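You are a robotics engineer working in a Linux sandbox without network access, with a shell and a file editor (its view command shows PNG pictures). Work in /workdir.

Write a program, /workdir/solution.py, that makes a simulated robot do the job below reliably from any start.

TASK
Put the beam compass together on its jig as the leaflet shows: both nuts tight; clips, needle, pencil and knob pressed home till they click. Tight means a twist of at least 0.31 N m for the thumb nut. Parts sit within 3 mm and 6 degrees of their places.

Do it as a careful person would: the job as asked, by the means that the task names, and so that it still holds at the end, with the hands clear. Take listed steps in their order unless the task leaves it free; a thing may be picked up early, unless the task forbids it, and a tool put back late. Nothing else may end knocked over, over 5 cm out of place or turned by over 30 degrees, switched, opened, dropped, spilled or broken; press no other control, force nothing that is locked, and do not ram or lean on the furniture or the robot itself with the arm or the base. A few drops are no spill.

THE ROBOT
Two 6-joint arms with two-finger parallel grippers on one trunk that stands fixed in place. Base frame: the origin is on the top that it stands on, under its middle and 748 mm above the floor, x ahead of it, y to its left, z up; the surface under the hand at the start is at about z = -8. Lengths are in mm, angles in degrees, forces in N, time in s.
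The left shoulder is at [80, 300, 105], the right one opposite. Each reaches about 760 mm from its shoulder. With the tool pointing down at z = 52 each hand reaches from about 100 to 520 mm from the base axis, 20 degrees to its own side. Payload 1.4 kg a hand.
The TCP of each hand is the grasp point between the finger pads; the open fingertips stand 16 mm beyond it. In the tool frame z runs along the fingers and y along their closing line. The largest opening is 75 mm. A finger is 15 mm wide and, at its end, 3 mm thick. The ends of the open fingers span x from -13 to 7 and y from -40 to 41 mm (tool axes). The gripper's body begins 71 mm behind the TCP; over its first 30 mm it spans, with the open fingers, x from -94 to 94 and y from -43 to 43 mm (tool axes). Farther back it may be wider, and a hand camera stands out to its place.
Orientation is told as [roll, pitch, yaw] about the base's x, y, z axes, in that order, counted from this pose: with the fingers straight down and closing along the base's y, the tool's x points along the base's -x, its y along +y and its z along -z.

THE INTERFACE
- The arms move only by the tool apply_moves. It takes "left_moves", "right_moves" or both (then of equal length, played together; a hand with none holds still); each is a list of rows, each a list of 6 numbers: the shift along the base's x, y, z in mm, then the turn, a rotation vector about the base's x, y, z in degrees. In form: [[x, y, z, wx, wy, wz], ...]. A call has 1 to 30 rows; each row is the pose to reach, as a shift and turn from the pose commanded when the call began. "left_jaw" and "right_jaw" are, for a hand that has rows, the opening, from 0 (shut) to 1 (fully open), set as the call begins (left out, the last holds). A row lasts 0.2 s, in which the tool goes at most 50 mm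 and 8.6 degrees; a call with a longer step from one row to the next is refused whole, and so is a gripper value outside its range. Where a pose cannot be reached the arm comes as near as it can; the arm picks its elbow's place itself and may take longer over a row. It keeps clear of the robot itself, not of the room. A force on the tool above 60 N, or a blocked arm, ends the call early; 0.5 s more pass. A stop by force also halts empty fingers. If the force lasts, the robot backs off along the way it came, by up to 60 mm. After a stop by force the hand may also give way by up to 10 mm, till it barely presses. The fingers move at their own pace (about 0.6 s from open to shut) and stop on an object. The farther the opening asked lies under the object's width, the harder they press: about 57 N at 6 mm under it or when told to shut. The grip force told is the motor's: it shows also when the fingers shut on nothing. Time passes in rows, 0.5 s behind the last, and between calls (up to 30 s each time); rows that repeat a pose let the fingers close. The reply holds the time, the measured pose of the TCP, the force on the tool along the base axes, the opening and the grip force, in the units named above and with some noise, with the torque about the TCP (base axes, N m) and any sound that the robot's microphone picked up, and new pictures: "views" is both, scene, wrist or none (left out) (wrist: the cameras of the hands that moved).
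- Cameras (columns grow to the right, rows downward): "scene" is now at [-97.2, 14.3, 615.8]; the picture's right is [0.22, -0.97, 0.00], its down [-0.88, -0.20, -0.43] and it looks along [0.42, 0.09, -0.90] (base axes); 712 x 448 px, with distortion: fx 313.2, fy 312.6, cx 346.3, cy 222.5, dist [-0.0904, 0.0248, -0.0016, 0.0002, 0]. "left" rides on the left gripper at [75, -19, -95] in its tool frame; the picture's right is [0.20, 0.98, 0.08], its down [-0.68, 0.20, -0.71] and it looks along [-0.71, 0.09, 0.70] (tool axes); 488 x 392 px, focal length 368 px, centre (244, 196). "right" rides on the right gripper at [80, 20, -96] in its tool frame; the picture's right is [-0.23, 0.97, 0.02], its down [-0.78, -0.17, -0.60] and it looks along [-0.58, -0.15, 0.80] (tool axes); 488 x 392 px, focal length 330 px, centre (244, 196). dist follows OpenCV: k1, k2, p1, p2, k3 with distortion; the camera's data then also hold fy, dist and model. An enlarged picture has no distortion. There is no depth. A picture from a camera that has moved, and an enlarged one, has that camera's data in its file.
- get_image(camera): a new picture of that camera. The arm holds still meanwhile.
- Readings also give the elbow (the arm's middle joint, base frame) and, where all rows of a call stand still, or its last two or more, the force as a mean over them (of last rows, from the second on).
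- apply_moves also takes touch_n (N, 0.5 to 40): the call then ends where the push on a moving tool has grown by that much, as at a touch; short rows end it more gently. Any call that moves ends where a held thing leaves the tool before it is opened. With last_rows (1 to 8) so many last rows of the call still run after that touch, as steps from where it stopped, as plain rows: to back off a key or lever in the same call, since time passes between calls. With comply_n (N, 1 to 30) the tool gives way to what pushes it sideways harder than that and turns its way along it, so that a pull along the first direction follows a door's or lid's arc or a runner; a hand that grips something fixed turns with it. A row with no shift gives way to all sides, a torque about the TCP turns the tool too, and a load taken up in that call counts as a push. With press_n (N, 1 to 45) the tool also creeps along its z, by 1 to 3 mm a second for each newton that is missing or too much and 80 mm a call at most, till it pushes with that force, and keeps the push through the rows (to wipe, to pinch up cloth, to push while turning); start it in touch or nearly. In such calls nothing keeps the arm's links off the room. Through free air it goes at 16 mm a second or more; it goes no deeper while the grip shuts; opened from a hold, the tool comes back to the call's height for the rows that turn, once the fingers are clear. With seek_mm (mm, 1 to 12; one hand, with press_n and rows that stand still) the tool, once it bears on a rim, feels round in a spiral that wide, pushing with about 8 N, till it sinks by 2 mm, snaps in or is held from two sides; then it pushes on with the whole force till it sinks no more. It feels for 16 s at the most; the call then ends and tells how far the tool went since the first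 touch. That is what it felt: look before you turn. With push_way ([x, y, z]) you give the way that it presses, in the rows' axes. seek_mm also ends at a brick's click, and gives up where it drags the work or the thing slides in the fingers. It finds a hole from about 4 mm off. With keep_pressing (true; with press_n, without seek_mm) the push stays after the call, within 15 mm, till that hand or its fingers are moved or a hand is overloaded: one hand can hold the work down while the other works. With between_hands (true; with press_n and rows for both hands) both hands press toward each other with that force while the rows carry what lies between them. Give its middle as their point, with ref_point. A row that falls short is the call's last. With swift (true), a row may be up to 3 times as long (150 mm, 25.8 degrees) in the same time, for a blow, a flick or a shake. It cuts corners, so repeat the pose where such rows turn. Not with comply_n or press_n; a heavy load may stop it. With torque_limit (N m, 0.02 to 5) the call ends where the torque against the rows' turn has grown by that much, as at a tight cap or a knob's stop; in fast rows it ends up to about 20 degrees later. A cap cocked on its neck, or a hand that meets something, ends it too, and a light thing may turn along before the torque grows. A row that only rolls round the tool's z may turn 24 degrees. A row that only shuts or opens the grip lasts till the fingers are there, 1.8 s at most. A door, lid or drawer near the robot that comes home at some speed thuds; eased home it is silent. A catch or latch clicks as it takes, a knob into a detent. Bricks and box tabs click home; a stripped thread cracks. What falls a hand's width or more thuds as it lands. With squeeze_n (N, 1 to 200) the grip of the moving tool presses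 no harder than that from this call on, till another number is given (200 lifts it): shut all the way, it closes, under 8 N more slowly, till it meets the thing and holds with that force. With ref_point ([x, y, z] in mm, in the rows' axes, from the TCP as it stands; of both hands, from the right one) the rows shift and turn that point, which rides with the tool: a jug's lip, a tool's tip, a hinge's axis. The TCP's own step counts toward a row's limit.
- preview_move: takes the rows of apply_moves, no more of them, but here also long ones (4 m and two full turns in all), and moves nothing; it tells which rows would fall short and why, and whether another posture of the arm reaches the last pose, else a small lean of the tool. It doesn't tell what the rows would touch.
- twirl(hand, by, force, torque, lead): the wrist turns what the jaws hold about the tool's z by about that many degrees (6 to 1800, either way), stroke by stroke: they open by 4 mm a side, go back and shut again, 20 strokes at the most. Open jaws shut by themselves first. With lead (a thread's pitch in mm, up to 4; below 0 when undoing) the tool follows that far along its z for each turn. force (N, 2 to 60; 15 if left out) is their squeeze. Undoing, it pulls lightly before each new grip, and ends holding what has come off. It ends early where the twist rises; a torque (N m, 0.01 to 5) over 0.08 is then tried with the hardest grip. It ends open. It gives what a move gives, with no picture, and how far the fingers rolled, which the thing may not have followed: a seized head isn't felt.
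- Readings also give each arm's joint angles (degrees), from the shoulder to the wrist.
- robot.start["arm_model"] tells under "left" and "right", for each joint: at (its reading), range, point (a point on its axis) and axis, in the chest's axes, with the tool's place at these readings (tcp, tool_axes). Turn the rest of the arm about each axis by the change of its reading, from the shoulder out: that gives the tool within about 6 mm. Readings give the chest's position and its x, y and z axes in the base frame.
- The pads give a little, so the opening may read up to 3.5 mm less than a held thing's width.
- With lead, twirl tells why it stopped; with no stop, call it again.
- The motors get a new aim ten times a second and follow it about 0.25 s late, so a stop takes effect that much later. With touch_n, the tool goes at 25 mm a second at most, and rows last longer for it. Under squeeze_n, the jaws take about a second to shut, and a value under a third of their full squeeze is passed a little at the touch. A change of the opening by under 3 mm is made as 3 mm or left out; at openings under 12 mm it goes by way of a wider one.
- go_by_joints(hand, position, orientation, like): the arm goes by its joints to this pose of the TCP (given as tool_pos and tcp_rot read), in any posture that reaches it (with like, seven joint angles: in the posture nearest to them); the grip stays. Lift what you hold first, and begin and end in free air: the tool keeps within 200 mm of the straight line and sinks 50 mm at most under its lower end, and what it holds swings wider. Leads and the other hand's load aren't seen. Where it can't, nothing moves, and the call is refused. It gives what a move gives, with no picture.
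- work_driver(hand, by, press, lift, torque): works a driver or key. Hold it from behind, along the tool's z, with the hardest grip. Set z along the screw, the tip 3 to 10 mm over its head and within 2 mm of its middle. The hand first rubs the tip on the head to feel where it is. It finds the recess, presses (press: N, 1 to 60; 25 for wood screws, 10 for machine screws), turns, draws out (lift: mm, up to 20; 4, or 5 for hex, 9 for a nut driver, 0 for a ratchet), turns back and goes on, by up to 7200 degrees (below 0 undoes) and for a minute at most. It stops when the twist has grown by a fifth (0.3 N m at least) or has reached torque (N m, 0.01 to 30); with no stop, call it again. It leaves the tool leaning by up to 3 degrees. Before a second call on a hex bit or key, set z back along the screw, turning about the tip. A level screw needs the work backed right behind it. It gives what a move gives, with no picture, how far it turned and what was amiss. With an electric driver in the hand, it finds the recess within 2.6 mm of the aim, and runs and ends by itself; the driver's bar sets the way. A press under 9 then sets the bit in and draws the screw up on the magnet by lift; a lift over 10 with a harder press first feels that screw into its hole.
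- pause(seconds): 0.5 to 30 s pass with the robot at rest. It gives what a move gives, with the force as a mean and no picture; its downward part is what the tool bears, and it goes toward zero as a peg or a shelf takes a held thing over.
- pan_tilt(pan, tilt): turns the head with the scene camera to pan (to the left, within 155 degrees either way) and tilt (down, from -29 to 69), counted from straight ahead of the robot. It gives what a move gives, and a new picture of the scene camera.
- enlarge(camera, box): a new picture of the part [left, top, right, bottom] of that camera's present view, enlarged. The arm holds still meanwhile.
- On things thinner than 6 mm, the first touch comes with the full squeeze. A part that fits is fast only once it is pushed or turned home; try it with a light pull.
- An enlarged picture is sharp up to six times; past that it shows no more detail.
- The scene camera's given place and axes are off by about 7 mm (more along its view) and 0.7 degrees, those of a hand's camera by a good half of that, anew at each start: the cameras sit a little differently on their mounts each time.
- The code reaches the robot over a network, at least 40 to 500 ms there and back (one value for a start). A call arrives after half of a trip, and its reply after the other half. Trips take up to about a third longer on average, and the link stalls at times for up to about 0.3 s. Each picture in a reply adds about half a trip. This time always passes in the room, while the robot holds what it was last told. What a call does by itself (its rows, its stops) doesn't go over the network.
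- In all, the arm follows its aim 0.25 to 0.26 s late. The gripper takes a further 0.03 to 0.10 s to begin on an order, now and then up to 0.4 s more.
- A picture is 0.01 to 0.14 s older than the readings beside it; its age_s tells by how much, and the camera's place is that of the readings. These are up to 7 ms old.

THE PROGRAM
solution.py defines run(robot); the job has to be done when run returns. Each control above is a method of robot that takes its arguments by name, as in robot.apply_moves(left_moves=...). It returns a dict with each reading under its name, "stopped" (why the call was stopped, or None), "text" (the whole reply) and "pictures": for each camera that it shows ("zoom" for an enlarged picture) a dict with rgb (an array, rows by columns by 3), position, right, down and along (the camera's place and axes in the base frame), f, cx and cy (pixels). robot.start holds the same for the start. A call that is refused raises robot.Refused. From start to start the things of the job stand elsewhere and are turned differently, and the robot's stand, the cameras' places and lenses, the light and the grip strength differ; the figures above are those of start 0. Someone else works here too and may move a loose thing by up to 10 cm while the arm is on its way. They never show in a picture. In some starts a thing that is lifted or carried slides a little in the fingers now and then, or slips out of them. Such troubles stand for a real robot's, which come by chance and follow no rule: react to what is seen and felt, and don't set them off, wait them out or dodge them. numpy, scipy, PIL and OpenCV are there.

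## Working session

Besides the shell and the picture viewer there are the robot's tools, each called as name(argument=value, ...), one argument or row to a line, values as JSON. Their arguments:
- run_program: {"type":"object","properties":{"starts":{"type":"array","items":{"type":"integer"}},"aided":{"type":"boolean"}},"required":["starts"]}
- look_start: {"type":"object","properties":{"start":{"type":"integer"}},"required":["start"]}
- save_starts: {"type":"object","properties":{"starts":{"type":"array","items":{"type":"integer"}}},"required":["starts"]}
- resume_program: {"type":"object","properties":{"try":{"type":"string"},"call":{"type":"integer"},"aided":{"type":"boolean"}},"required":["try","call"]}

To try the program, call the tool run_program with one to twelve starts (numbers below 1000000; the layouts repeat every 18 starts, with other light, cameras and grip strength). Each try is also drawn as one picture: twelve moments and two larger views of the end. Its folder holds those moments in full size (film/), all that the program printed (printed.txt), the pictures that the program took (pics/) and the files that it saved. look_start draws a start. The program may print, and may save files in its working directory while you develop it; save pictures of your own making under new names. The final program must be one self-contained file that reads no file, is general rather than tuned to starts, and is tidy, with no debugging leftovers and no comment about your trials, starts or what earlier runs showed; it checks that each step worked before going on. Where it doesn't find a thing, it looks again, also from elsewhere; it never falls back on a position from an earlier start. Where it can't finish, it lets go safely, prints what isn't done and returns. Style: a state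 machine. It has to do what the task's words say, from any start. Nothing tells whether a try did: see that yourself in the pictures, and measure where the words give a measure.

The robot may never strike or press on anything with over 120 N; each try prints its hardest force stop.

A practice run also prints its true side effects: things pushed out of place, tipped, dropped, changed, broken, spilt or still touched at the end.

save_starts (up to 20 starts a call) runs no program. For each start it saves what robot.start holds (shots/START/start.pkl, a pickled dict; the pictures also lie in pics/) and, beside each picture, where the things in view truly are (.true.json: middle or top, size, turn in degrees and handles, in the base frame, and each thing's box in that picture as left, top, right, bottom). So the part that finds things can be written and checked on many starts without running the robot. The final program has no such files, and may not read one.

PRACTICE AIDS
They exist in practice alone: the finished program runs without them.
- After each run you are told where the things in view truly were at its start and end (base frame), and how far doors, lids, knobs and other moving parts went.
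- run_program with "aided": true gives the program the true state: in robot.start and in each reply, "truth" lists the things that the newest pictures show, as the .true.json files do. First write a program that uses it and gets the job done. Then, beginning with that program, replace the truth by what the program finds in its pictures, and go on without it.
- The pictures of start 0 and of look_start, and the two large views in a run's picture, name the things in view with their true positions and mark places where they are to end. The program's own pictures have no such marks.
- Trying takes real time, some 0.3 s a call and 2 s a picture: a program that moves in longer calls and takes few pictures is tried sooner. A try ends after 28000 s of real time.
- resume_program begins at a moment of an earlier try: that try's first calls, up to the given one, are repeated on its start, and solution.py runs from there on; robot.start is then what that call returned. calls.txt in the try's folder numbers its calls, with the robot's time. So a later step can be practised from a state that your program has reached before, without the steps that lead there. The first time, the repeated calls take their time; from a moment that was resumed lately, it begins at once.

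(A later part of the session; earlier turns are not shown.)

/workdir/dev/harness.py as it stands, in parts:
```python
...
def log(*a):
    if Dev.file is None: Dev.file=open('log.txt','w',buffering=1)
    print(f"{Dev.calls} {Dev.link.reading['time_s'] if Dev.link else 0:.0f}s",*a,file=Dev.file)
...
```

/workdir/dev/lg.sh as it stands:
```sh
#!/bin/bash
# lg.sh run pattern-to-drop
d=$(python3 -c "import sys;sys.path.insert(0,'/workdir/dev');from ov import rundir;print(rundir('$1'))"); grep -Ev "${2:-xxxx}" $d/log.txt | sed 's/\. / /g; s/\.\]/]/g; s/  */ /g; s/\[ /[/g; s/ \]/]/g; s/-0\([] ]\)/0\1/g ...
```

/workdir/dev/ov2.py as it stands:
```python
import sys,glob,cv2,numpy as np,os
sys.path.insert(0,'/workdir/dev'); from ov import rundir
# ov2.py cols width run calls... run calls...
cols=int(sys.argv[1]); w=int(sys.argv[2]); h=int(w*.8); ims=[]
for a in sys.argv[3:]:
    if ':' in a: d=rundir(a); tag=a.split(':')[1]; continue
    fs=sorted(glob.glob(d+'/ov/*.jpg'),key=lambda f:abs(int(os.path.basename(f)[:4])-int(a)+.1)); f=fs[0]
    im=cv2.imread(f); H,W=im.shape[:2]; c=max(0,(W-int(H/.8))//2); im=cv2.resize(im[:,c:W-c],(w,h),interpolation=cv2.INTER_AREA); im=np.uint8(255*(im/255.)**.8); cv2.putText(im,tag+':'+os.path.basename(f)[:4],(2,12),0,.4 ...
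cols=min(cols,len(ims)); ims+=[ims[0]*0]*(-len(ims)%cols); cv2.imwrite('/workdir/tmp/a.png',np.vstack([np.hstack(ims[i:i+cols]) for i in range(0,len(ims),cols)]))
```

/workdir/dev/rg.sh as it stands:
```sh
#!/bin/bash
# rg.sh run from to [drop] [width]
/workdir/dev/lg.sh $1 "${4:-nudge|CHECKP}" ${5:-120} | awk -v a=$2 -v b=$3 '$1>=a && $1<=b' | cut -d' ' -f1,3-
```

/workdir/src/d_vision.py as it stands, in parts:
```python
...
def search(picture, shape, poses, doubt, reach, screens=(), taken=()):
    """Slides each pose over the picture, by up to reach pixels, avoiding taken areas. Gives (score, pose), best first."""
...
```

```bash
cd /workdir && python3 dev/ov2.py 4 400 038:132 353 357 404 405 463 469 470 471; dev/rg.sh 038:132 403 406 'nudge|jig' 120; dev/rg.sh 038:132 463 471 'nudge|jig|CHECK' 120
```

```text
403 see left pencil head True [0.82 e0.82 b0.82 c0.99 sh0.28 su0] d 0.0mm 0.1deg
403 see left pad 2 True [0.74 e0.74 b0.74 c1.00 sh0.66 su0] d 0.0mm 0.0deg
404 dip -4.5 -3.3 [3.4 -5.5 2.2]
405 see scene pencil head None d 0.0mm 0.0deg
405 see scene pad 2 False [0.47 e0.57 b0.59 c0.56 sh0.61 su1] [0.47 e0.57 b0.59 c0.56 sh0.60 su0] d 0.0mm 0.0deg
406 see left pencil head True [0.81 e0.81 b0.81 c0.99 sh0.31 su1] d 0.1mm 0.1deg
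406 see left pad 2 True [0.74 e0.74 b0.74 c1.00 sh0.67 su0] d 0.0mm 0.0deg
406 miss [0.05 -0.35 -3.98 1.21 -0.91 -0.09] F [3.4 -5.5 2.2]
463 see left pencil head True [0.70 e0.70 b0.71 c0.99 sh0.29 su1] d 0.2mm 0.0deg
463 see left pad 2 True [0.80 e0.80 b0.80 c1.00 sh0.77 su0] d 0.0mm 0.1deg
463 miss [-0.19 -0.09 -0.86 0.29 -1.16 0.17] F [1.6 -4.1 1.3]
463 aim 4 0.5
464 dip 11.3 8.5 [-1.8 3.9 0.1]
465 see left pencil head True [0.53 e0.55 b0.56 c0.99 sh0.20 su4] [0.59 e0.59 b0.59 c0.99 sh0.33 su0] d 0.8mm 0.5de
465 see left pad 2 True [0.78 e0.79 b0.79 c1.00 sh0.70 su0] d 0.0mm 0.0deg
465 INSERT pad 2 [0.2 0 13.5 -0.7 1.6 -0.6]
467 see left pencil head True [0.73 e0.75 b0.76 c1.00 sh0.30 su7] d 1.0mm 0.6deg
467 see left pad 2 True [0.79 e0.79 b0.79 c1.00 sh0.46 su1] d 0.2mm 0.1deg
469 PLACE pad 2 [0.1 -1.7 2.5 0 0 0.5]
470 see left pencil head True [0.73 e0.74 b0.75 c0.99 sh0.32 su3] d 0.6mm 0.3deg
470 see left pad 2 True [0.74 e0.77 b0.77 c1.00 sh0.65 su9] d 2.3mm 2.0deg
471 see scene pencil head False [0.28 e0.38 b0.47 c0.36 sh0.48 su11] [0.32 e0.41 b0.50 c0.38 sh0.49 su1] d 0.0mm 0.
471 see scene pad 2 None d 0.0mm 0.0deg
471 VERIFY pad 2 [0.1 -1.6 0.9 -2 0.1 0.4]
```

View /workdir/tmp/a.png

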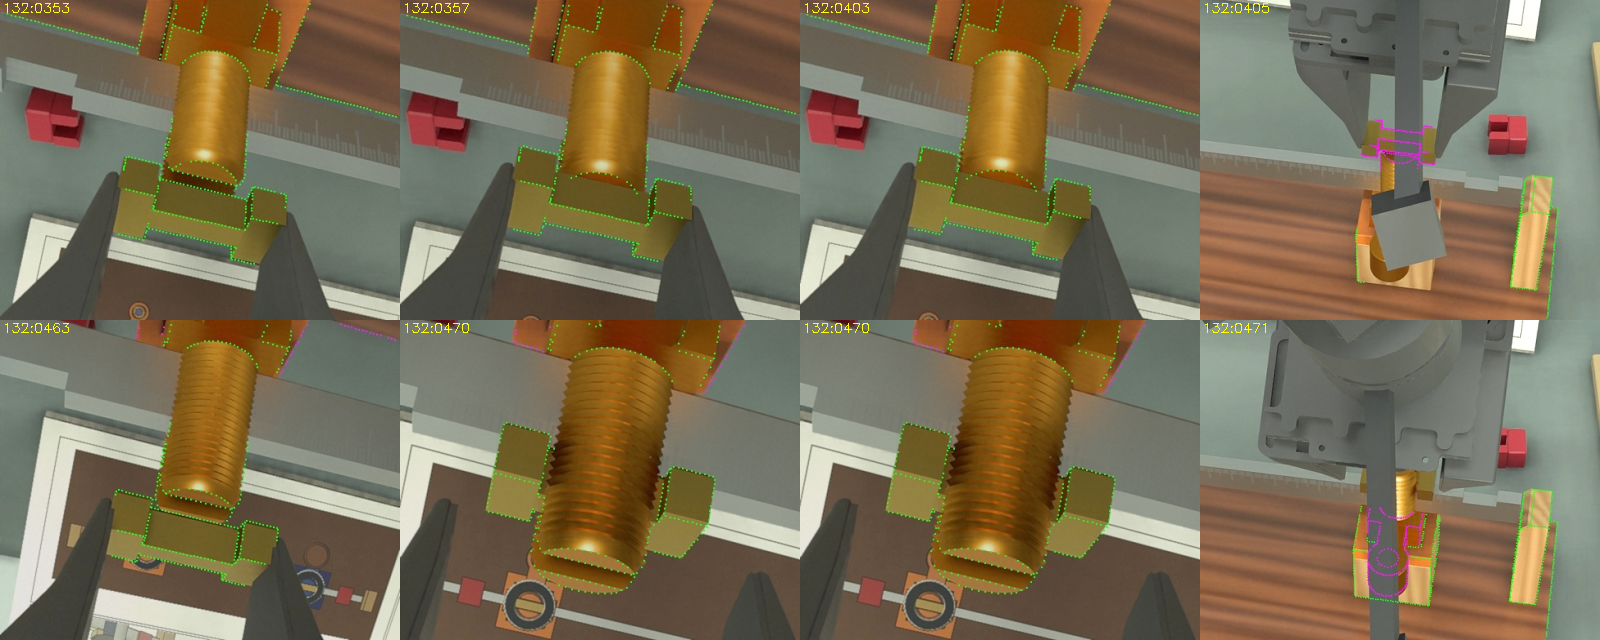

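```bash
cd /workdir && cat > exp/st.py <<'E'
import glob,re,sys,numpy as np
np.set_printoptions(precision=2,suppress=True,linewidth=200)
R={}; N={}
for f in sorted(sum((glob.glob(f'runs/{r}_*/log.txt') for r in sys.argv[1:]),[])):
    n=0
    for l in open(f):
        if 'CHECKPOINT choose' in l: n=0
        if ' dip -4.5' in l: n+=1
        m=re.search(r'(PLACE|VERIFY|INSERT) ([a-z 12]+) \[(.*)\]',l)
        if m:
            R.setdefault((m[2].rstrip(' 12'),m[1]),[]).append(np.array(m[3].split(),float))
            if m[1]=='INSERT': N.setdefault(m[2].rstrip(' 12'),[]).append(n); n=0
for k,v in R.items():
    if k[1]=='PLACE': print(k[0],len(v),np.median(v,0),np.std(v,0))
for k,v in N.items(): print(k,np.bincount(v))
print(np.array(R['pad','PLACE'])[:,1])
E
python3 exp/st.py 030 035 038
```

```text
needle head 30 [0.1  0.15 0.7  0.1  0.05 0.  ] [0.28 0.36 0.99 0.18 0.15 0.18]
pencil head 29 [ 0.2  0.3  0.4  0.  -0.1  0. ] [0.33 0.3  0.98 0.19 0.19 0.18]
beam 27 [-0.1  0.1  1.2  0.1  0.1  0. ] [0.57 0.5  0.71 0.25 0.2  0.11]
pad 51 [0.3 0.7 1.2 0.1 0.  0. ] [0.67 0.75 0.99 0.24 0.18 0.3 ]
clip 34 [0.15 0.05 2.75 0.05 0.   0.  ] [1.04 0.38 1.31 0.36 0.4  0.28]
needle 12 [-0.25  0.05  3.85  0.2   0.    0.  ] [0.3  1.26 1.63 1.35 0.26 0.  ]
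pencil 9 [ 0.1 -0.8  3.2 -0.2 -0.1  0. ] [0.19 0.49 0.75 0.29 0.12 0.  ]
knob 7 [-0.3  0.1  2.7  0.1 -0.1  0. ] [0.55 1.14 0.66 0.29 0.65 0.  ]
needle head [30]
pencil head [28  1]
beam [30]
pad [54  1  1]
nut [46  3  0  1]
clip [38  1]
needle [14  0  1]
pencil [9]
knob [6 0 1]
[ 2.   1.1  0.7  1.9 -0.2  1.1  0.   1.3  0.3  1.   1.1  0.7  0.8  0.4  1.5  1.4 -0.5  0.2  1.1  1.5  1.1  0.5  0.5  0.7  1.4  1.4 -0.1  0.6 -1.  -0.7  1.3  1.4  0.9  1.5  0.8  0.5  0.4  1.7 -0.2
  1.4  0.6  1.9  0.4  0.3 -1.7  0.5  0.2  1.  -0.1  0.3  0.4]
```

```bash
cd /workdir && wc -l src/*.py && cat src/k_job.py src/j_hands.py
```

```text
   144 src/a_geometry.py
   129 src/b_shapes.py
   205 src/c_parts.py
   255 src/d_vision.py
   233 src/e_belief.py
   334 src/f_eyes.py
   340 src/g_arms.py
   263 src/h_planner.py
   126 src/i_assembly.py
   316 src/j_hands.py
   352 src/k_job.py
  2697 total


# --------------------------------------------------------------------------- the state machine

MOST_SETBACKS = 10
PRESSING_ROOM = Shape([box(45, 100, (80, 300), "paper")], spacing=100)
KIT = {"jig": JIG, "leaflet": LEAFLET, "beam board": BEAM_BOARD, "needle head": NEEDLE_HEAD, "pencil head": PENCIL_HEAD,
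       "pencil": PENCIL, "needle": NEEDLE, "pad 1": PAD, "pad 2": PAD, "nut 1": NUT, "nut 2": NUT,
       "clip 1": CLIP, "clip 2": CLIP, "knob": KNOB, "beam": BEAM, "head board": HEAD_BOARD}
BOARD_SEATS = {BEAM: [(48, 0, 17.3)], **dict.fromkeys((NEEDLE, PENCIL), [(-47.3, -117.1, 12), (3.2, -117.1, 12)])}


class State(Enum):
    """Each state's value names the method of Job that does its work and returns the next state."""
    CLEAR_VIEW = "clear_view"
    CHOOSE_STEP = "choose_step"
    SURVEY = "survey"
    CALIBRATE = "calibrate"
    LOCATE = "locate"
    APPROACH = "approach"
    PLAN = "plan"
    TAKE = "take"
    CARRY = "carry"
    SET_DOWN = "set_down"
    HAND_OVER = "hand_over"
    PUT_BACK = "put_back"
    INSERT = "insert"
    PLACE = "place"
    SCREW = "screw"
    BRACE = "brace"
    PRESS = "press"
    VERIFY = "verify"
    STAND_UP = "stand_up"
    RECOVER = "recover"
    INSPECT = "inspect"
    REPORT = "report"
    DONE = None


@dataclass
class Attempt:
    """What has happened so far in the present step."""
    setbacks: list = field(default_factory=list)
    refuted: list = field(default_factory=list)
    shunned: list = field(default_factory=list)
    stops: int = 0
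    origin: np.ndarray = None
    second_chance: bool = False


class Job:
    def __init__(self, robot):
        self.link = Link(robot)
        self.things = {name: Thing(name, kind) for name, kind in KIT.items()}
        self.jig = self.things["jig"]
        self.belief = Belief(list(self.things.values()))
        self.eyes = Eyes(self.link, self.belief)
        self.finder = Finder(self.eyes, self.jig)
        self.room = Room(self.belief, self.eyes, self.jig)
        self.assembly = Assembly(self.things, self.belief, self.eyes)
        self.hands = {name: Hand(Arm(name, self.link, self.belief, self.room), self.eyes, self.assembly)
                      for name in HANDS}
        self.state, self.todo, self.uncalibrated = State.CLEAR_VIEW, list(STEPS), list(HANDS)
        self.hand, self.move, self.attempt, self.upright = self.hands["left"], None, Attempt(), True

    @property
    def step(self):
        return (self.todo or STEPS[-1:])[0]

    @property
    def part(self):
        return self.things[self.step.part]

    def other(self, hand):
        return self.hands[HANDS[hand.name == "left"]]

    def run(self):
        while self.state is not State.DONE:
            try:
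                self.state = getattr(self, self.state.value)()
            except Trouble as trouble:
                print(f"{self.state.name}: {trouble}")
                self.attempt.setbacks.append(trouble)
                self.state = State.RECOVER if len(self.attempt.setbacks) <= MOST_SETBACKS + 3 else State.REPORT

    def hands_near(self, point):
        return sorted(self.hands.values(), key=lambda hand: length(ARM_FOOT[hand.name] - point))

    def park_hands(self):
        for hand in self.hands.values():
            hand.park()

    def reachable(self, name, tool):
        other = self.other(self.hands[name])
        if not other.arm.held():
            other.park()
        return self.hands[name].arm.reaches(tool)

    def seek(self, thing, camera="scene", cells=None, likely=()):
        """Searches for a thing: on its seats on the beam board, then outward from where it was last known."""
        board = self.things["beam board"]
        seats = BOARD_SEATS.get(thing.kind, []) if board.located else []
        likely = [*likely, *(self.belief.pose(board) @ frame(np.array(seat) * self.belief.scale, Z * 90) for seat in seats)]
        cells = cells or cells_near(thing.hint)[:9 if thing.kind.grips and len(self.attempt.setbacks) < 2 else None]
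        return self.finder.find(camera, thing, cells, likely, self.attempt.refuted)

    def seek_by_hand(self, thing, likely=()):
        """Searches with the hands' cameras, which see behind what stands in the scene camera's way."""
        for cell in [thing.hint * (1, 1, 0), *cells_near(thing.hint)[:6]]:
            for hand in self.hands_near(cell):
                self.other(hand).park()
                self.finder.tiles.clear()
                if hand.view(cell, 330) and self.seek(thing, hand.name, [cell], likely):
                    return True
        return False

    def adopt(self, move):
        if move is None:
            raise Unreachable(self.part)
        self.move, self.hand = move, self.hands[move.hand]

    def next_move(self, leeway, giver=None):
        planner = Planner(self.room, self.part, self.step.lift, self.attempt.shunned)
        return planner.first_move(self.assembly.seat(self.step), self.step.fastening == "screw", leeway,
                                  self.attempt.stops, self.reachable, giver)

    def clear_view(self):
        for hand in self.hands.values():
            hand.arm.relax()
            hand.arm.follow([hand.arm.raised(hand.arm.joints, 150), PARKED[hand.name]], 30)
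        return State.CHOOSE_STEP

    def choose_step(self):
        if len(self.attempt.setbacks) > MOST_SETBACKS:
            self.park_hands()
            return State.REPORT
        if not self.jig.located:
            return State.SURVEY
        if self.uncalibrated:
            return State.CALIBRATE
        if not self.upright:
            return State.STAND_UP
        return State.LOCATE if self.todo else State.INSPECT

    def survey(self):
        """Finds the jig and everything around it."""
        self.park_hands()
        self.finder.tiles.clear()
        self.eyes.turn_head(self.jig.hint)
        self.eyes.balance("scene")
        if not (self.seek(self.jig) or self.seek_by_hand(self.jig)):
            raise Trouble("the jig was not found")
        leaflet = self.things["leaflet"]
        behind = self.belief.pose(self.jig) @ LEAFLET.resting(LEAFLET.rests[0][0], 0, 275 * Y, 1)
        self.belief.put(leaflet, behind, spread((40, 40, 3), (0.5, 0.5, 5)))
        self.eyes.look("scene", [leaflet], border=40)
        for thing in self.things.values():
            if not thing.located:
                side = -1 if re.search("head|pad|nut", thing.name) else 1
                thing.hint = carry(self.belief.pose(self.jig), 250 * side * X)
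                (self.finder.trace_board if thing.name == "head board" else self.seek)(thing)
        return State.CHOOSE_STEP

    def calibrate(self):
        self.park_hands()
        self.hands[self.uncalibrated[0]].calibrate()
        self.uncalibrated.pop(0)
        return State.CHOOSE_STEP

    def locate(self):
        """Makes sure of the jig's place and the part's, and after a setback of the boards' too."""
        boards = [thing for thing in self.belief.located() if thing.kind.fittings and self.attempt.setbacks]
        for thing in (self.jig, *boards, self.part):
            if thing.located and self.eyes.look("scene", [thing], border=30) == [False]:
                self.belief.lose(thing)
        if not all(thing.located for thing in (self.jig, *boards)):
            return State.SURVEY
        if not self.part.located:
            self.park_hands()
            self.finder.tiles.clear()
            likely = [self.assembly.seat(self.step) @ frame(Z * self.step.rest)] if self.attempt.origin is not None else []
            if not (self.seek(self.part, likely=likely) or self.seek_by_hand(self.part, likely)):
                self.attempt.refuted.clear()
                raise Trouble(f"the {self.part.name} was not found")
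        return State.APPROACH

    def approach(self):
        """Takes a close look at the part, which a former try may have left on its seat."""
        move, spot = self.next_move(leeway=15), self.eyes.corners(self.part).mean(axis=0)
        if move:
            self.adopt(move)
            self.hand.approach(self.part, move)
        else:
            self.park_hands()
            self.hand = next((hand for hand in self.hands_near(spot) if hand.view(spot, 220)), self.hand)
        if not self.finder.confirm(self.hand.name, self.part):
            self.attempt.refuted.append(spot)
            raise Trouble(f"the {self.part.name} is not where it was")
        if self.assembly.entered(self.step) and self.step.fastening == "press":
            return State.VERIFY
        if self.assembly.seated(self.step) and self.step.fastening == "place":
            return State.VERIFY
        self.finder.settle(self.part)
        return State.PLAN

    def plan(self):
        self.adopt(self.next_move(leeway=2 + len(self.attempt.setbacks)))
        return State.CARRY if self.part.carrier in HANDS else State.TAKE

    def take(self):
        self.hand.grip(self.part, self.move)
        if self.assembly.entered(self.step) and self.step.fastening == "screw":
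            return State.SCREW
        self.attempt.origin, self.attempt.second_chance = self.belief.pose(self.part), True
        self.hand.lift(self.part, self.step.lift)
        return State.PLAN

    def carry(self):
        self.hand.hover(moved(self.move.target, Z * self.step.lift) @ inverse(self.part.pose), 25)
        self.hand.inspect_grip(self.part)
        return State(self.move.ending)

    def set_down(self):
        self.hand.set_down(self.part, self.move)
        self.attempt.stops += 1
        if self.attempt.stops > 3:
            raise Trouble(f"the {self.step.part} was set down too often")
        return State.CHOOSE_STEP

    def hand_over(self):
        giver = self.hand
        self.attempt.stops += 1
        self.adopt(self.next_move(leeway=0.1, giver=giver.name))
        self.hand.grip(self.part, self.move)
        if not self.hand.holds():
            raise Trouble(f"the {self.hand.name} hand missed the {self.step.part}")
        giver.let_go(self.part, 50, self.hand.name)
        self.hand.lift(self.part, 10)
        return State.PLAN

    def put_back(self):
        self.move.target = self.move.place = self.attempt.origin
        self.hand.hover(moved(self.move.target, Z * self.step.lift) @ inverse(self.part.pose), 25)
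        return State.SET_DOWN

    def insert(self):
        """After a setback the other hand's camera watches too, and the hand feels around for longer."""
        self.link.clicked, helper = False, self.other(self.hand)
        if self.attempt.setbacks and helper.view(self.assembly.nose(self.step), 240):
            self.hand.insert(self.step, [helper.name], (0, 0, Y, -Y, X, -X, Z, -Z))
            helper.park()
        else:
            self.hand.insert(self.step, [], (0, 0, Y, -Y))
        return State.SCREW if self.step.fastening == "screw" else State.PLACE

    def place(self):
        self.hand.lower(self.step)
        self.hand.let_go(self.part, self.move.standoff, self.jig)
        return State.VERIFY

    def screw(self):
        self.hand.screw(self.step)
        return State.VERIFY

    def brace(self):
        """The far hand takes hold of the beam."""
        presser, beam = self.hands[self.step.presser], self.things["beam"]
        presser.park()
        self.upright = False
        kept_free = PRESSING_ROOM, self.assembly.seat(self.step) @ frame(Z * self.part.kind.grips[0][0][2]), 1
        self.adopt(Planner(self.room, beam).pushing_grip(self.other(presser).name, [kept_free]))
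        self.hand.grip(beam, self.move)
        return State.PRESS

    def press(self):
        helper = self.hand
        neighbours = [(shape, pose, 1) for shape, pose in self.eyes.body(helper.name)]
        self.adopt(Planner(self.room, self.part, 0, self.attempt.shunned).pushing_grip(self.step.presser, neighbours))
        self.hand.grip(self.part, self.move)
        self.hand.press(self.step, helper)
        self.hand.let_go(self.part, self.move.standoff, self.jig)
        helper.let_go(self.things["beam"], 25, self.jig)
        if not self.link.clicked:
            raise Trouble(f"the {self.step.part} did not click")
        return State.VERIFY

    def verify(self):
        """A pressed part is home once it has clicked; any other has to be seen on its seat."""
        step = self.step
        pressed = step.fastening == "press" and self.link.clicked
        unpressed = step.fastening == "press" and not pressed
        self.assembly.unsettle()
        self.assembly.expect(step, step.rest * unpressed)
        if self.assembly.watch(step, self.hand.name, "scene") is False and not pressed:
            raise Missing(self.part)
        if unpressed:
            return State.BRACE
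        if not (pressed or self.assembly.seated(step)):
            raise Trouble(f"the {step.part} does not sit well")
        self.todo.pop(0)
        self.attempt, self.link.clicked = Attempt(), False
        return State.CHOOSE_STEP

    def stand_up(self):
        """With its points in front the compass tips easily. Where it has, a hand stands it up again."""
        self.park_hands()
        self.upright = not self.assembly.tipped()
        if not self.upright:
            self.attempt.setbacks.append(Trouble("the compass has tipped"))
            for step in STEPS[:len(STEPS) - len(self.todo)]:
                self.assembly.expect(step)
            beam, hand = self.things["beam"], HANDS[len(self.attempt.setbacks) % 2]
            self.adopt(Planner(self.room, beam).pushing_grip(hand, [], spares=(32, 24)))
            self.hand.stand_up(beam, self.move)
        return State.CHOOSE_STEP

    def recover(self):
        """Frees the hands from the work, and goes on from what is still in them."""
        trouble = self.attempt.setbacks[-1]
        if len(self.attempt.setbacks) > 1 or not isinstance(trouble, Missing):
            self.attempt.shunned.append((self.hand.name, self.hand.arm.joints))
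        for hand in sorted(self.hands.values(), key=lambda each: each is not self.hand):
            hand.withdraw(self.step.lift)
        if self.part.located and self.part.carrier in HANDS:
            self.hand = self.hands[self.part.carrier]
            hopeful, self.attempt.second_chance = self.attempt.second_chance and not isinstance(trouble, Missing), False
            return State.PLAN if hopeful and len(self.attempt.setbacks) <= MOST_SETBACKS else State.PUT_BACK
        if isinstance(trouble, Missing) and trouble.thing is self.part and self.part.located:
            if isinstance(trouble, Unreachable):
                self.attempt.refuted.append(self.eyes.corners(self.part).mean(axis=0))
            self.belief.lose(self.part)
        return State.CHOOSE_STEP

    def inspect(self):
        """Looks the finished compass over, with each hand's camera in turn."""
< truncated lines 349-408 >
... def hover(self, tool, height, opening=None):
        self.arm.travel(self.arm.raised(self.belief.joints_to_reach(self.name, tool)[0], height), opening)

    def viewpoints(self, point, distance):
        """Joint angles, well clear of everything, at which the camera sees a point from that distance."""
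        turns = [rotation(Z * yaw) @ rotation((roll, pitch, 0)) @ FINGERS_DOWN
                 for yaw in range(-180, 180, 20) for pitch in (-20, 0, 20, 40, 55) for roll in (-25, 0, 25)]
        ahead = carry(self.eyes.mount[self.name], unit((0, -0.15, 1)) * distance)
        tools = np.array([frame(point - turn @ ahead, turn) for turn in turns])
        joints, margins = self.belief.joints_to_reach(self.name, tools)
        joints = thinned(joints[(margins > 8) & (np.abs(joints[:, 0]) < 75)], 60)
        if len(joints):
            probes = self.room.hand_probes(self.name, WIDEST_OPENING)
            joints = joints[self.room.gaps(self.name, joints, probes, self.room.obstacles(self.name), 46) > 45]
        return joints

    def view(self, point, distance):
        """Turns the camera to a point, if the arm can, and by choice along a free line of sight."""
        views = self.viewpoints(point, distance)
        if len(views):
            cameras = (self.belief.frames(self.name, views)[:, 6] @ self.eyes.mount[self.name])[:, :3, 3]
            sights = np.linspace(point, cameras, 16)[2:]
            gaps = self.room.distances(sights.reshape(-1, 3), self.room.obstacles(self.name), 15)
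            free = np.minimum(gaps.reshape(len(sights), -1).min(axis=0), 15)
            self.arm.travel(views[(np.linalg.norm(views - PARKED[self.name], axis=1) - 10 * free).argmin()], WIDEST_OPENING)
        return len(views) > 0

    def calibrate(self):
        """Shows the jig to the camera in postures that differ as much as may be."""
        arm, jig = self.arm, self.assembly.jig
        self.belief.forget_errors(self.name)
        views = np.vstack([self.viewpoints(carry(self.belief.pose(jig), 50 * Z), distance) for distance in (280, 380)])
        seen, verdicts = [arm.joints], []
        for count in range(min(7, len(views))):
            apart = np.linalg.norm(views[:, None] - np.array(seen), axis=2).min(axis=1)
            seen.append(views[apart.argmax() if count else apart.argmin()])
            arm.travel(seen[-1], 40 if count == 0 else WIDEST_OPENING)
            if count == 0:
                self.eyes.balance(self.name)
                self.eyes.look_at_fingers(self.name)
                arm.set_jaw(WIDEST_OPENING)
            for _ in range(1 + (count < 2)):
                self.belief.doubt_errors(self.name, 0.25 * (count < 3))
                verdicts += self.eyes.look(self.name, [jig], border=40)
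        if verdicts[-5:].count(False) > 1:
            raise Trouble(f"the {self.name} camera does not see the jig as it should")

    def aim(self, look, miss, allowed, tries, farthest=np.inf):
        """Looks and corrects by turns until the miss, a step and the point that it is about, is small enough.

        It leaves off where the hand is held up, rather than push on. Gives the last miss as a share of what is allowed."""
        last, futile = np.zeros(3), 0
        for count in range(tries + 1):
            look()
            step, point = miss()
            share = np.abs(np.linalg.solve(allowed, step)).max()
            last, futile = step[:3], futile + length(last) * (step[:3] @ last > 0.75 * last @ last > 4)
            if share < 1 or count == tries or futile > 5 or length(last) > farthest:
                return share
            self.arm.correct(step, point, allowed)

    def aim_tips(self, look, goal, shifts, turns, worst=2.5, farthest=np.inf):
        def miss():
            tips = self.arm.pose @ frame(Z * FINGERTIP)
            return step_between(tips, goal() @ frame(Z * FINGERTIP)), tips[:3, 3]

        if self.aim(look, miss, tolerance(self.arm.pose, shifts, turns), 5, farthest) > worst:
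            raise Trouble(f"the {self.name} hand does not get into place")

    def holds(self):
        return self.arm.opening > 2 and self.link.reading[f"{self.name}_gripper_force"] > 8

    def square(self, thing):
        """Supposes that the jaws have turned a thing flat against themselves, as surely as their opening fits that."""
        point, axis, width, _ = max(thing.kind.grips, key=lambda grip: abs(thing.pose[1, :3] @ grip[1]))
        pinch, across = frame(np.array(point) * self.belief.scale), thing.pose[:3, :3] @ axis
        pose = moved(thing.pose @ pinch, turn=turn_onto(across, Y * across[1]))
        misfit = max(abs(self.arm.opening + 0.8 - width * self.belief.scale) - 0.6, 0)
        doubt = spread((1, 0.4, 1), (0.4, 1.5, 0.4)) + min(misfit, 1) * spread(1.5, 10)
        self.belief.put(thing, moved(pose, -Y * pose[1, 3]) @ inverse(pinch), doubt, self.name)

    def inspect_grip(self, thing):
        """Sees how the thing sits in the fingers, where it may have slid."""
        for shift, turn in ((1, 1.5), (4, 12)):
            self.belief.stir(thing, shift, turn)
            if self.holds() and self.eyes.look(self.name, [thing]) != [False]:
                return
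        raise Missing(thing)

    def look_around(self, thing):
        corners = self.eyes.corners(thing)
        around = [other for other in self.belief.located() if other is not thing and other.kind.shape.clearance(
            carry(inverse(self.belief.pose(other)), corners)).min() < 70]
        for other in around:
            if other.carrier is None and other.kind is not JIG:
                self.belief.stir(other, 1.5, 0.3)
        if around:
            self.eyes.look(self.name, around, corners, 90)

    def approach(self, thing, move):
        """Hovers over a thing and looks at what lies around it."""
        self.arm.relax()
        self.hover(self.belief.pose(thing) @ move.tool @ frame(-Z * move.standoff), 45, max(move.opening, 50))
        self.look_around(thing)

    def grip(self, thing, move):
        def goal(back):
            return self.belief.pose(thing) @ move.tool @ frame(-Z * back)

        def look():
            if self.eyes.look(self.name, [thing]) == [False]:
                raise Missing(thing)
            if self.belief.joints_to_reach(self.name, goal(0))[1] < 0:
                raise Trouble(f"the {self.name} hand cannot take the {thing.name} that way")

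        if length(step_between(self.arm.pose, goal(move.standoff)) - 45 * np.eye(6)[2]) > 20:
            self.approach(thing, move)
            look()
        self.arm.slide(goal(move.standoff), 8, opening=move.opening)
        self.aim_tips(look, lambda: goal(move.standoff), (2, (move.opening - move.width) / 8, 2), 1.5)
        self.arm.slide(goal(0), 4)
        self.aim_tips(look, lambda: goal(0), (1.2, 1.5, 1), 1.5, worst=4, farthest=9)
        self.arm.set_jaw(0, squeeze_n=FULL_SQUEEZE)

    def lift(self, thing, height):
        self.belief.hand_over(thing, self.name)
        if thing.kind.flat:
            self.square(thing)
        self.arm.slide(moved(self.arm.pose, Z * height), 6)
        self.inspect_grip(thing)

    def let_go(self, thing, standoff, carrier):
        self.arm.set_jaw(self.arm.opening + 11)
        self.belief.hand_over(thing, carrier)
        self.arm.slide(self.arm.pose @ frame(-Z * standoff), 6)

    def set_down(self, thing, move):
        def goal(height):
            return moved(move.target, Z * height) @ inverse(thing.pose)

        self.look_around(thing)
        self.arm.slide(goal(6), 6)
        self.aim_tips(lambda: self.look_around(thing), lambda: goal(5), (3, 3, 2.5), 2, worst=5, farthest=12)
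        spot = self.belief.pose(thing)[:3, 3]
        self.arm.dip(spot, spot[2] - move.target[2, 3] + 1.5)
        self.let_go(thing, move.standoff, None)
        self.belief.put(thing, moved(move.place, (self.belief.pose(thing) - move.target)[:3, 3]), spread(3, 5))
        self.eyes.look(self.name, [thing])

    def insert(self, step, witnesses, ways):
        """Aims the held part just over its seat's mouth, a little aside in each of these ways, and dips it until it sinks."""
        arm, assembly = self.arm, self.assembly
        top, entry = step.depth * self.belief.scale, np.clip(step.entry, 3, 7)
        entered = top - min(0.35 * step.entry, 4.5)

        def look():
            if assembly.watch(step, self.name, *witnesses) is False:
                self.inspect_grip(assembly.things[step.part])

        def miss():
            nose, away = assembly.nose(step), np.r_[aside[:2], top, 0, 0, aside[2]] - assembly.offset(step)
            return np.kron(np.eye(2), assembly.seat(step)[:3, :3]) @ away - 4 * arm.lowering(nose), nose

        assembly.watch(step, self.name, "scene")
        arm.slide(assembly.tool_for(step, top + 6), 5)
        for way in ways:
            aside = 1.3 * np.multiply(way, (*step.play[:2], min(step.play[4], 1.5)))
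            assembly.watch(step, "scene")
            allowed = tolerance(assembly.seat(step), (*step.play[:2], 1), step.play[2:])
            allowed[:, 2] = 2 * arm.lowering(assembly.nose(step))
            if self.aim(look, miss, allowed, 14) > 1 and length(miss()[0][:3]) > 3.5:
                raise Trouble(f"the {step.part} does not get over its seat")
            for beyond in (1, 3):
                arm.dip(assembly.nose(step), assembly.height(step) - top + entry + beyond)
                assembly.unsettle()
                self.belief.stir(assembly.things[step.part], 0.3, 0.5)
                look()
                if assembly.height(step) < entered:
                    return
            arm.dip(assembly.nose(step), -4.5)
        raise Trouble(f"the {step.part} does not enter")

    def lower(self, step):
        """Lets the entered part down as far as it goes without force. Where it sticks, the hand leans on it and stirs."""
        for beyond in (-1, 3, 6, 8, 10):
            goal = self.assembly.tool_for(step, step.rest - beyond)
            self.arm.slide(goal, 4, free=False)
            if beyond > 3:
                self.arm.circle(goal, 0.6 * beyond)
            self.belief.stir(self.assembly.things[step.part], 0.5, 0.5)
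            self.assembly.unsettle()
            self.assembly.watch(step, self.name)
            if self.assembly.height(step) < step.rest + (1.8 if step.base == "beam" and beyond < 8 else 3.5):
                return
        raise Trouble(f"the {step.part} sticks on its way down")

    def ring(self, step, height, grip):
        """Joint angles, clockwise, along the longest turn that the hand can make with this grip on the nut."""
        nut = self.assembly.seat(step) @ frame(Z * height)
        poses = np.array([nut @ frame(turn=Z * yaw) @ grip for yaw in range(360, -360, -3)])
        joints, margins = self.belief.joints_to_reach(self.name, poses)
        return max((run[1:] for run in np.split(joints, np.flatnonzero(margins < 2))), key=len)

    def wind(self, step, grip):
        """Turns the held nut as far as the wrist goes. True once it is tight."""
        def ahead():
            ring = self.ring(step, max(self.assembly.height(step) - 1.5, -0.3), grip)
            return ring[ring[:, 5] < self.arm.joints[5] - 2]

        with contextlib.suppress(Stopped):
            while len(ahead()) > 2 and self.link.moment(self.name)[2] < SEATED_TORQUE:
                self.arm.follow(ahead()[:40], 33, free=False, squeeze_n=LIGHT_SQUEEZE, torque_limit=SEATED_TORQUE)
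        for joints in ahead()[:15]:
            self.arm.play([joints] * 2, squeeze_n=FULL_SQUEEZE)
            if self.link.moment(self.name)[2] > TIGHT_TORQUE:
                self.arm.set_jaw(0)
                return True
        return False

    def screw(self, step):
        """Screws the nut down, stroke by stroke, until it is tight on its seat."""
        arm, assembly = self.arm, self.assembly
        grip = inverse(nearest_twin(NUT, self.belief.pose(assembly.things[step.part]), frame(), self.belief.scale)) @ arm.pose
        regrips = [frame(3.5 * Z, rotation(-Y * lean) @ FINGERS_DOWN) @ frame(-Z * FINGERTIP) for lean in range(0, 25, 4)]
        regrip = max(regrips, key=lambda each: min(len(self.ring(step, step.depth + 4, each)), 60))
        for _ in range(40):
            height, start = assembly.height(step), arm.joints[5]
            assembly.expect(step, height)
            tight, grip = self.wind(step, grip), regrip
            assembly.unsettle()
            assembly.expect(step, max(height - (start - arm.joints[5]) / 240, 0))
            arm.set_jaw(56)
            if assembly.watch(step, self.name) is False:
                raise Missing(assembly.things[step.part])
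            if tight and assembly.height(step) < 1.5:
                arm.slide(moved(arm.pose, Z * 22), 6)
                return
            ring = self.ring(step, assembly.height(step) + 1, grip)
            arm.follow(np.vstack([ring[ring[:, 5] > arm.joints[5]][::-1], ring[0]]), 45)
            goal = moved(self.belief.frames(self.name, ring[0])[6], -Z)
            self.aim_tips(lambda: assembly.watch(step, self.name), lambda: goal, (1.2, 2, 1.2), (2, 2, 10))
            arm.set_jaw(0, squeeze_n=LIGHT_SQUEEZE)
            arm.set_jaw(0)
        raise Trouble(f"the {step.part} does not get tight")

    def stand_up(self, beam, move):
        """Shuts the jaws where the beam belongs, which draws a tipped compass upright, and presses it onto the jig."""
        def goal(back):
            return self.belief.pose(beam) @ move.tool @ frame(-Z * back)

        self.hover(goal(move.standoff), 45, move.opening)
        for back in (move.standoff, 0):
            self.arm.slide(goal(back), 5)
            self.aim_tips(lambda: self.eyes.look(self.name, [self.assembly.jig]), lambda: goal(back), 1.5, 1.5, worst=4)
        self.arm.set_jaw(0, squeeze_n=FULL_SQUEEZE)
        for force in (10, 0):
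            self.arm.push(self.arm.motors, -force * Z)
        self.let_go(beam, move.standoff, self.assembly.jig)

    def press(self, step, helper):
        """Pushes the gripped part down ever harder until it clicks, while the helper keeps the beam from tipping."""
        across, up = self.belief.pose(self.assembly.jig)[:3, 1:3].T
        along, start, braced = np.cross(across, up), self.arm.pose, helper.arm.motors
        wrist = helper.arm.windup(braced)[:, 3:]
        for force in range(6, 49, 3):
            brace = 0.3 * force * across * (step.base != "beam") - (10 + 0.5 * force) * up
            easing = -(along @ wrist) @ (brace @ wrist) / length(along @ wrist) ** 2
            helper.arm.push(braced, brace + along * np.clip(easing, -10, 10))
            joints = self.belief.joints_to_reach(self.name, moved(start, Z * (self.arm.pose - start)[2, 3]))[0]
            self.arm.push(joints, -force * up)
            if self.link.clicked:
                break
        for arm in (self.arm, helper.arm):
            arm.push(arm.motors, np.zeros(3))
```

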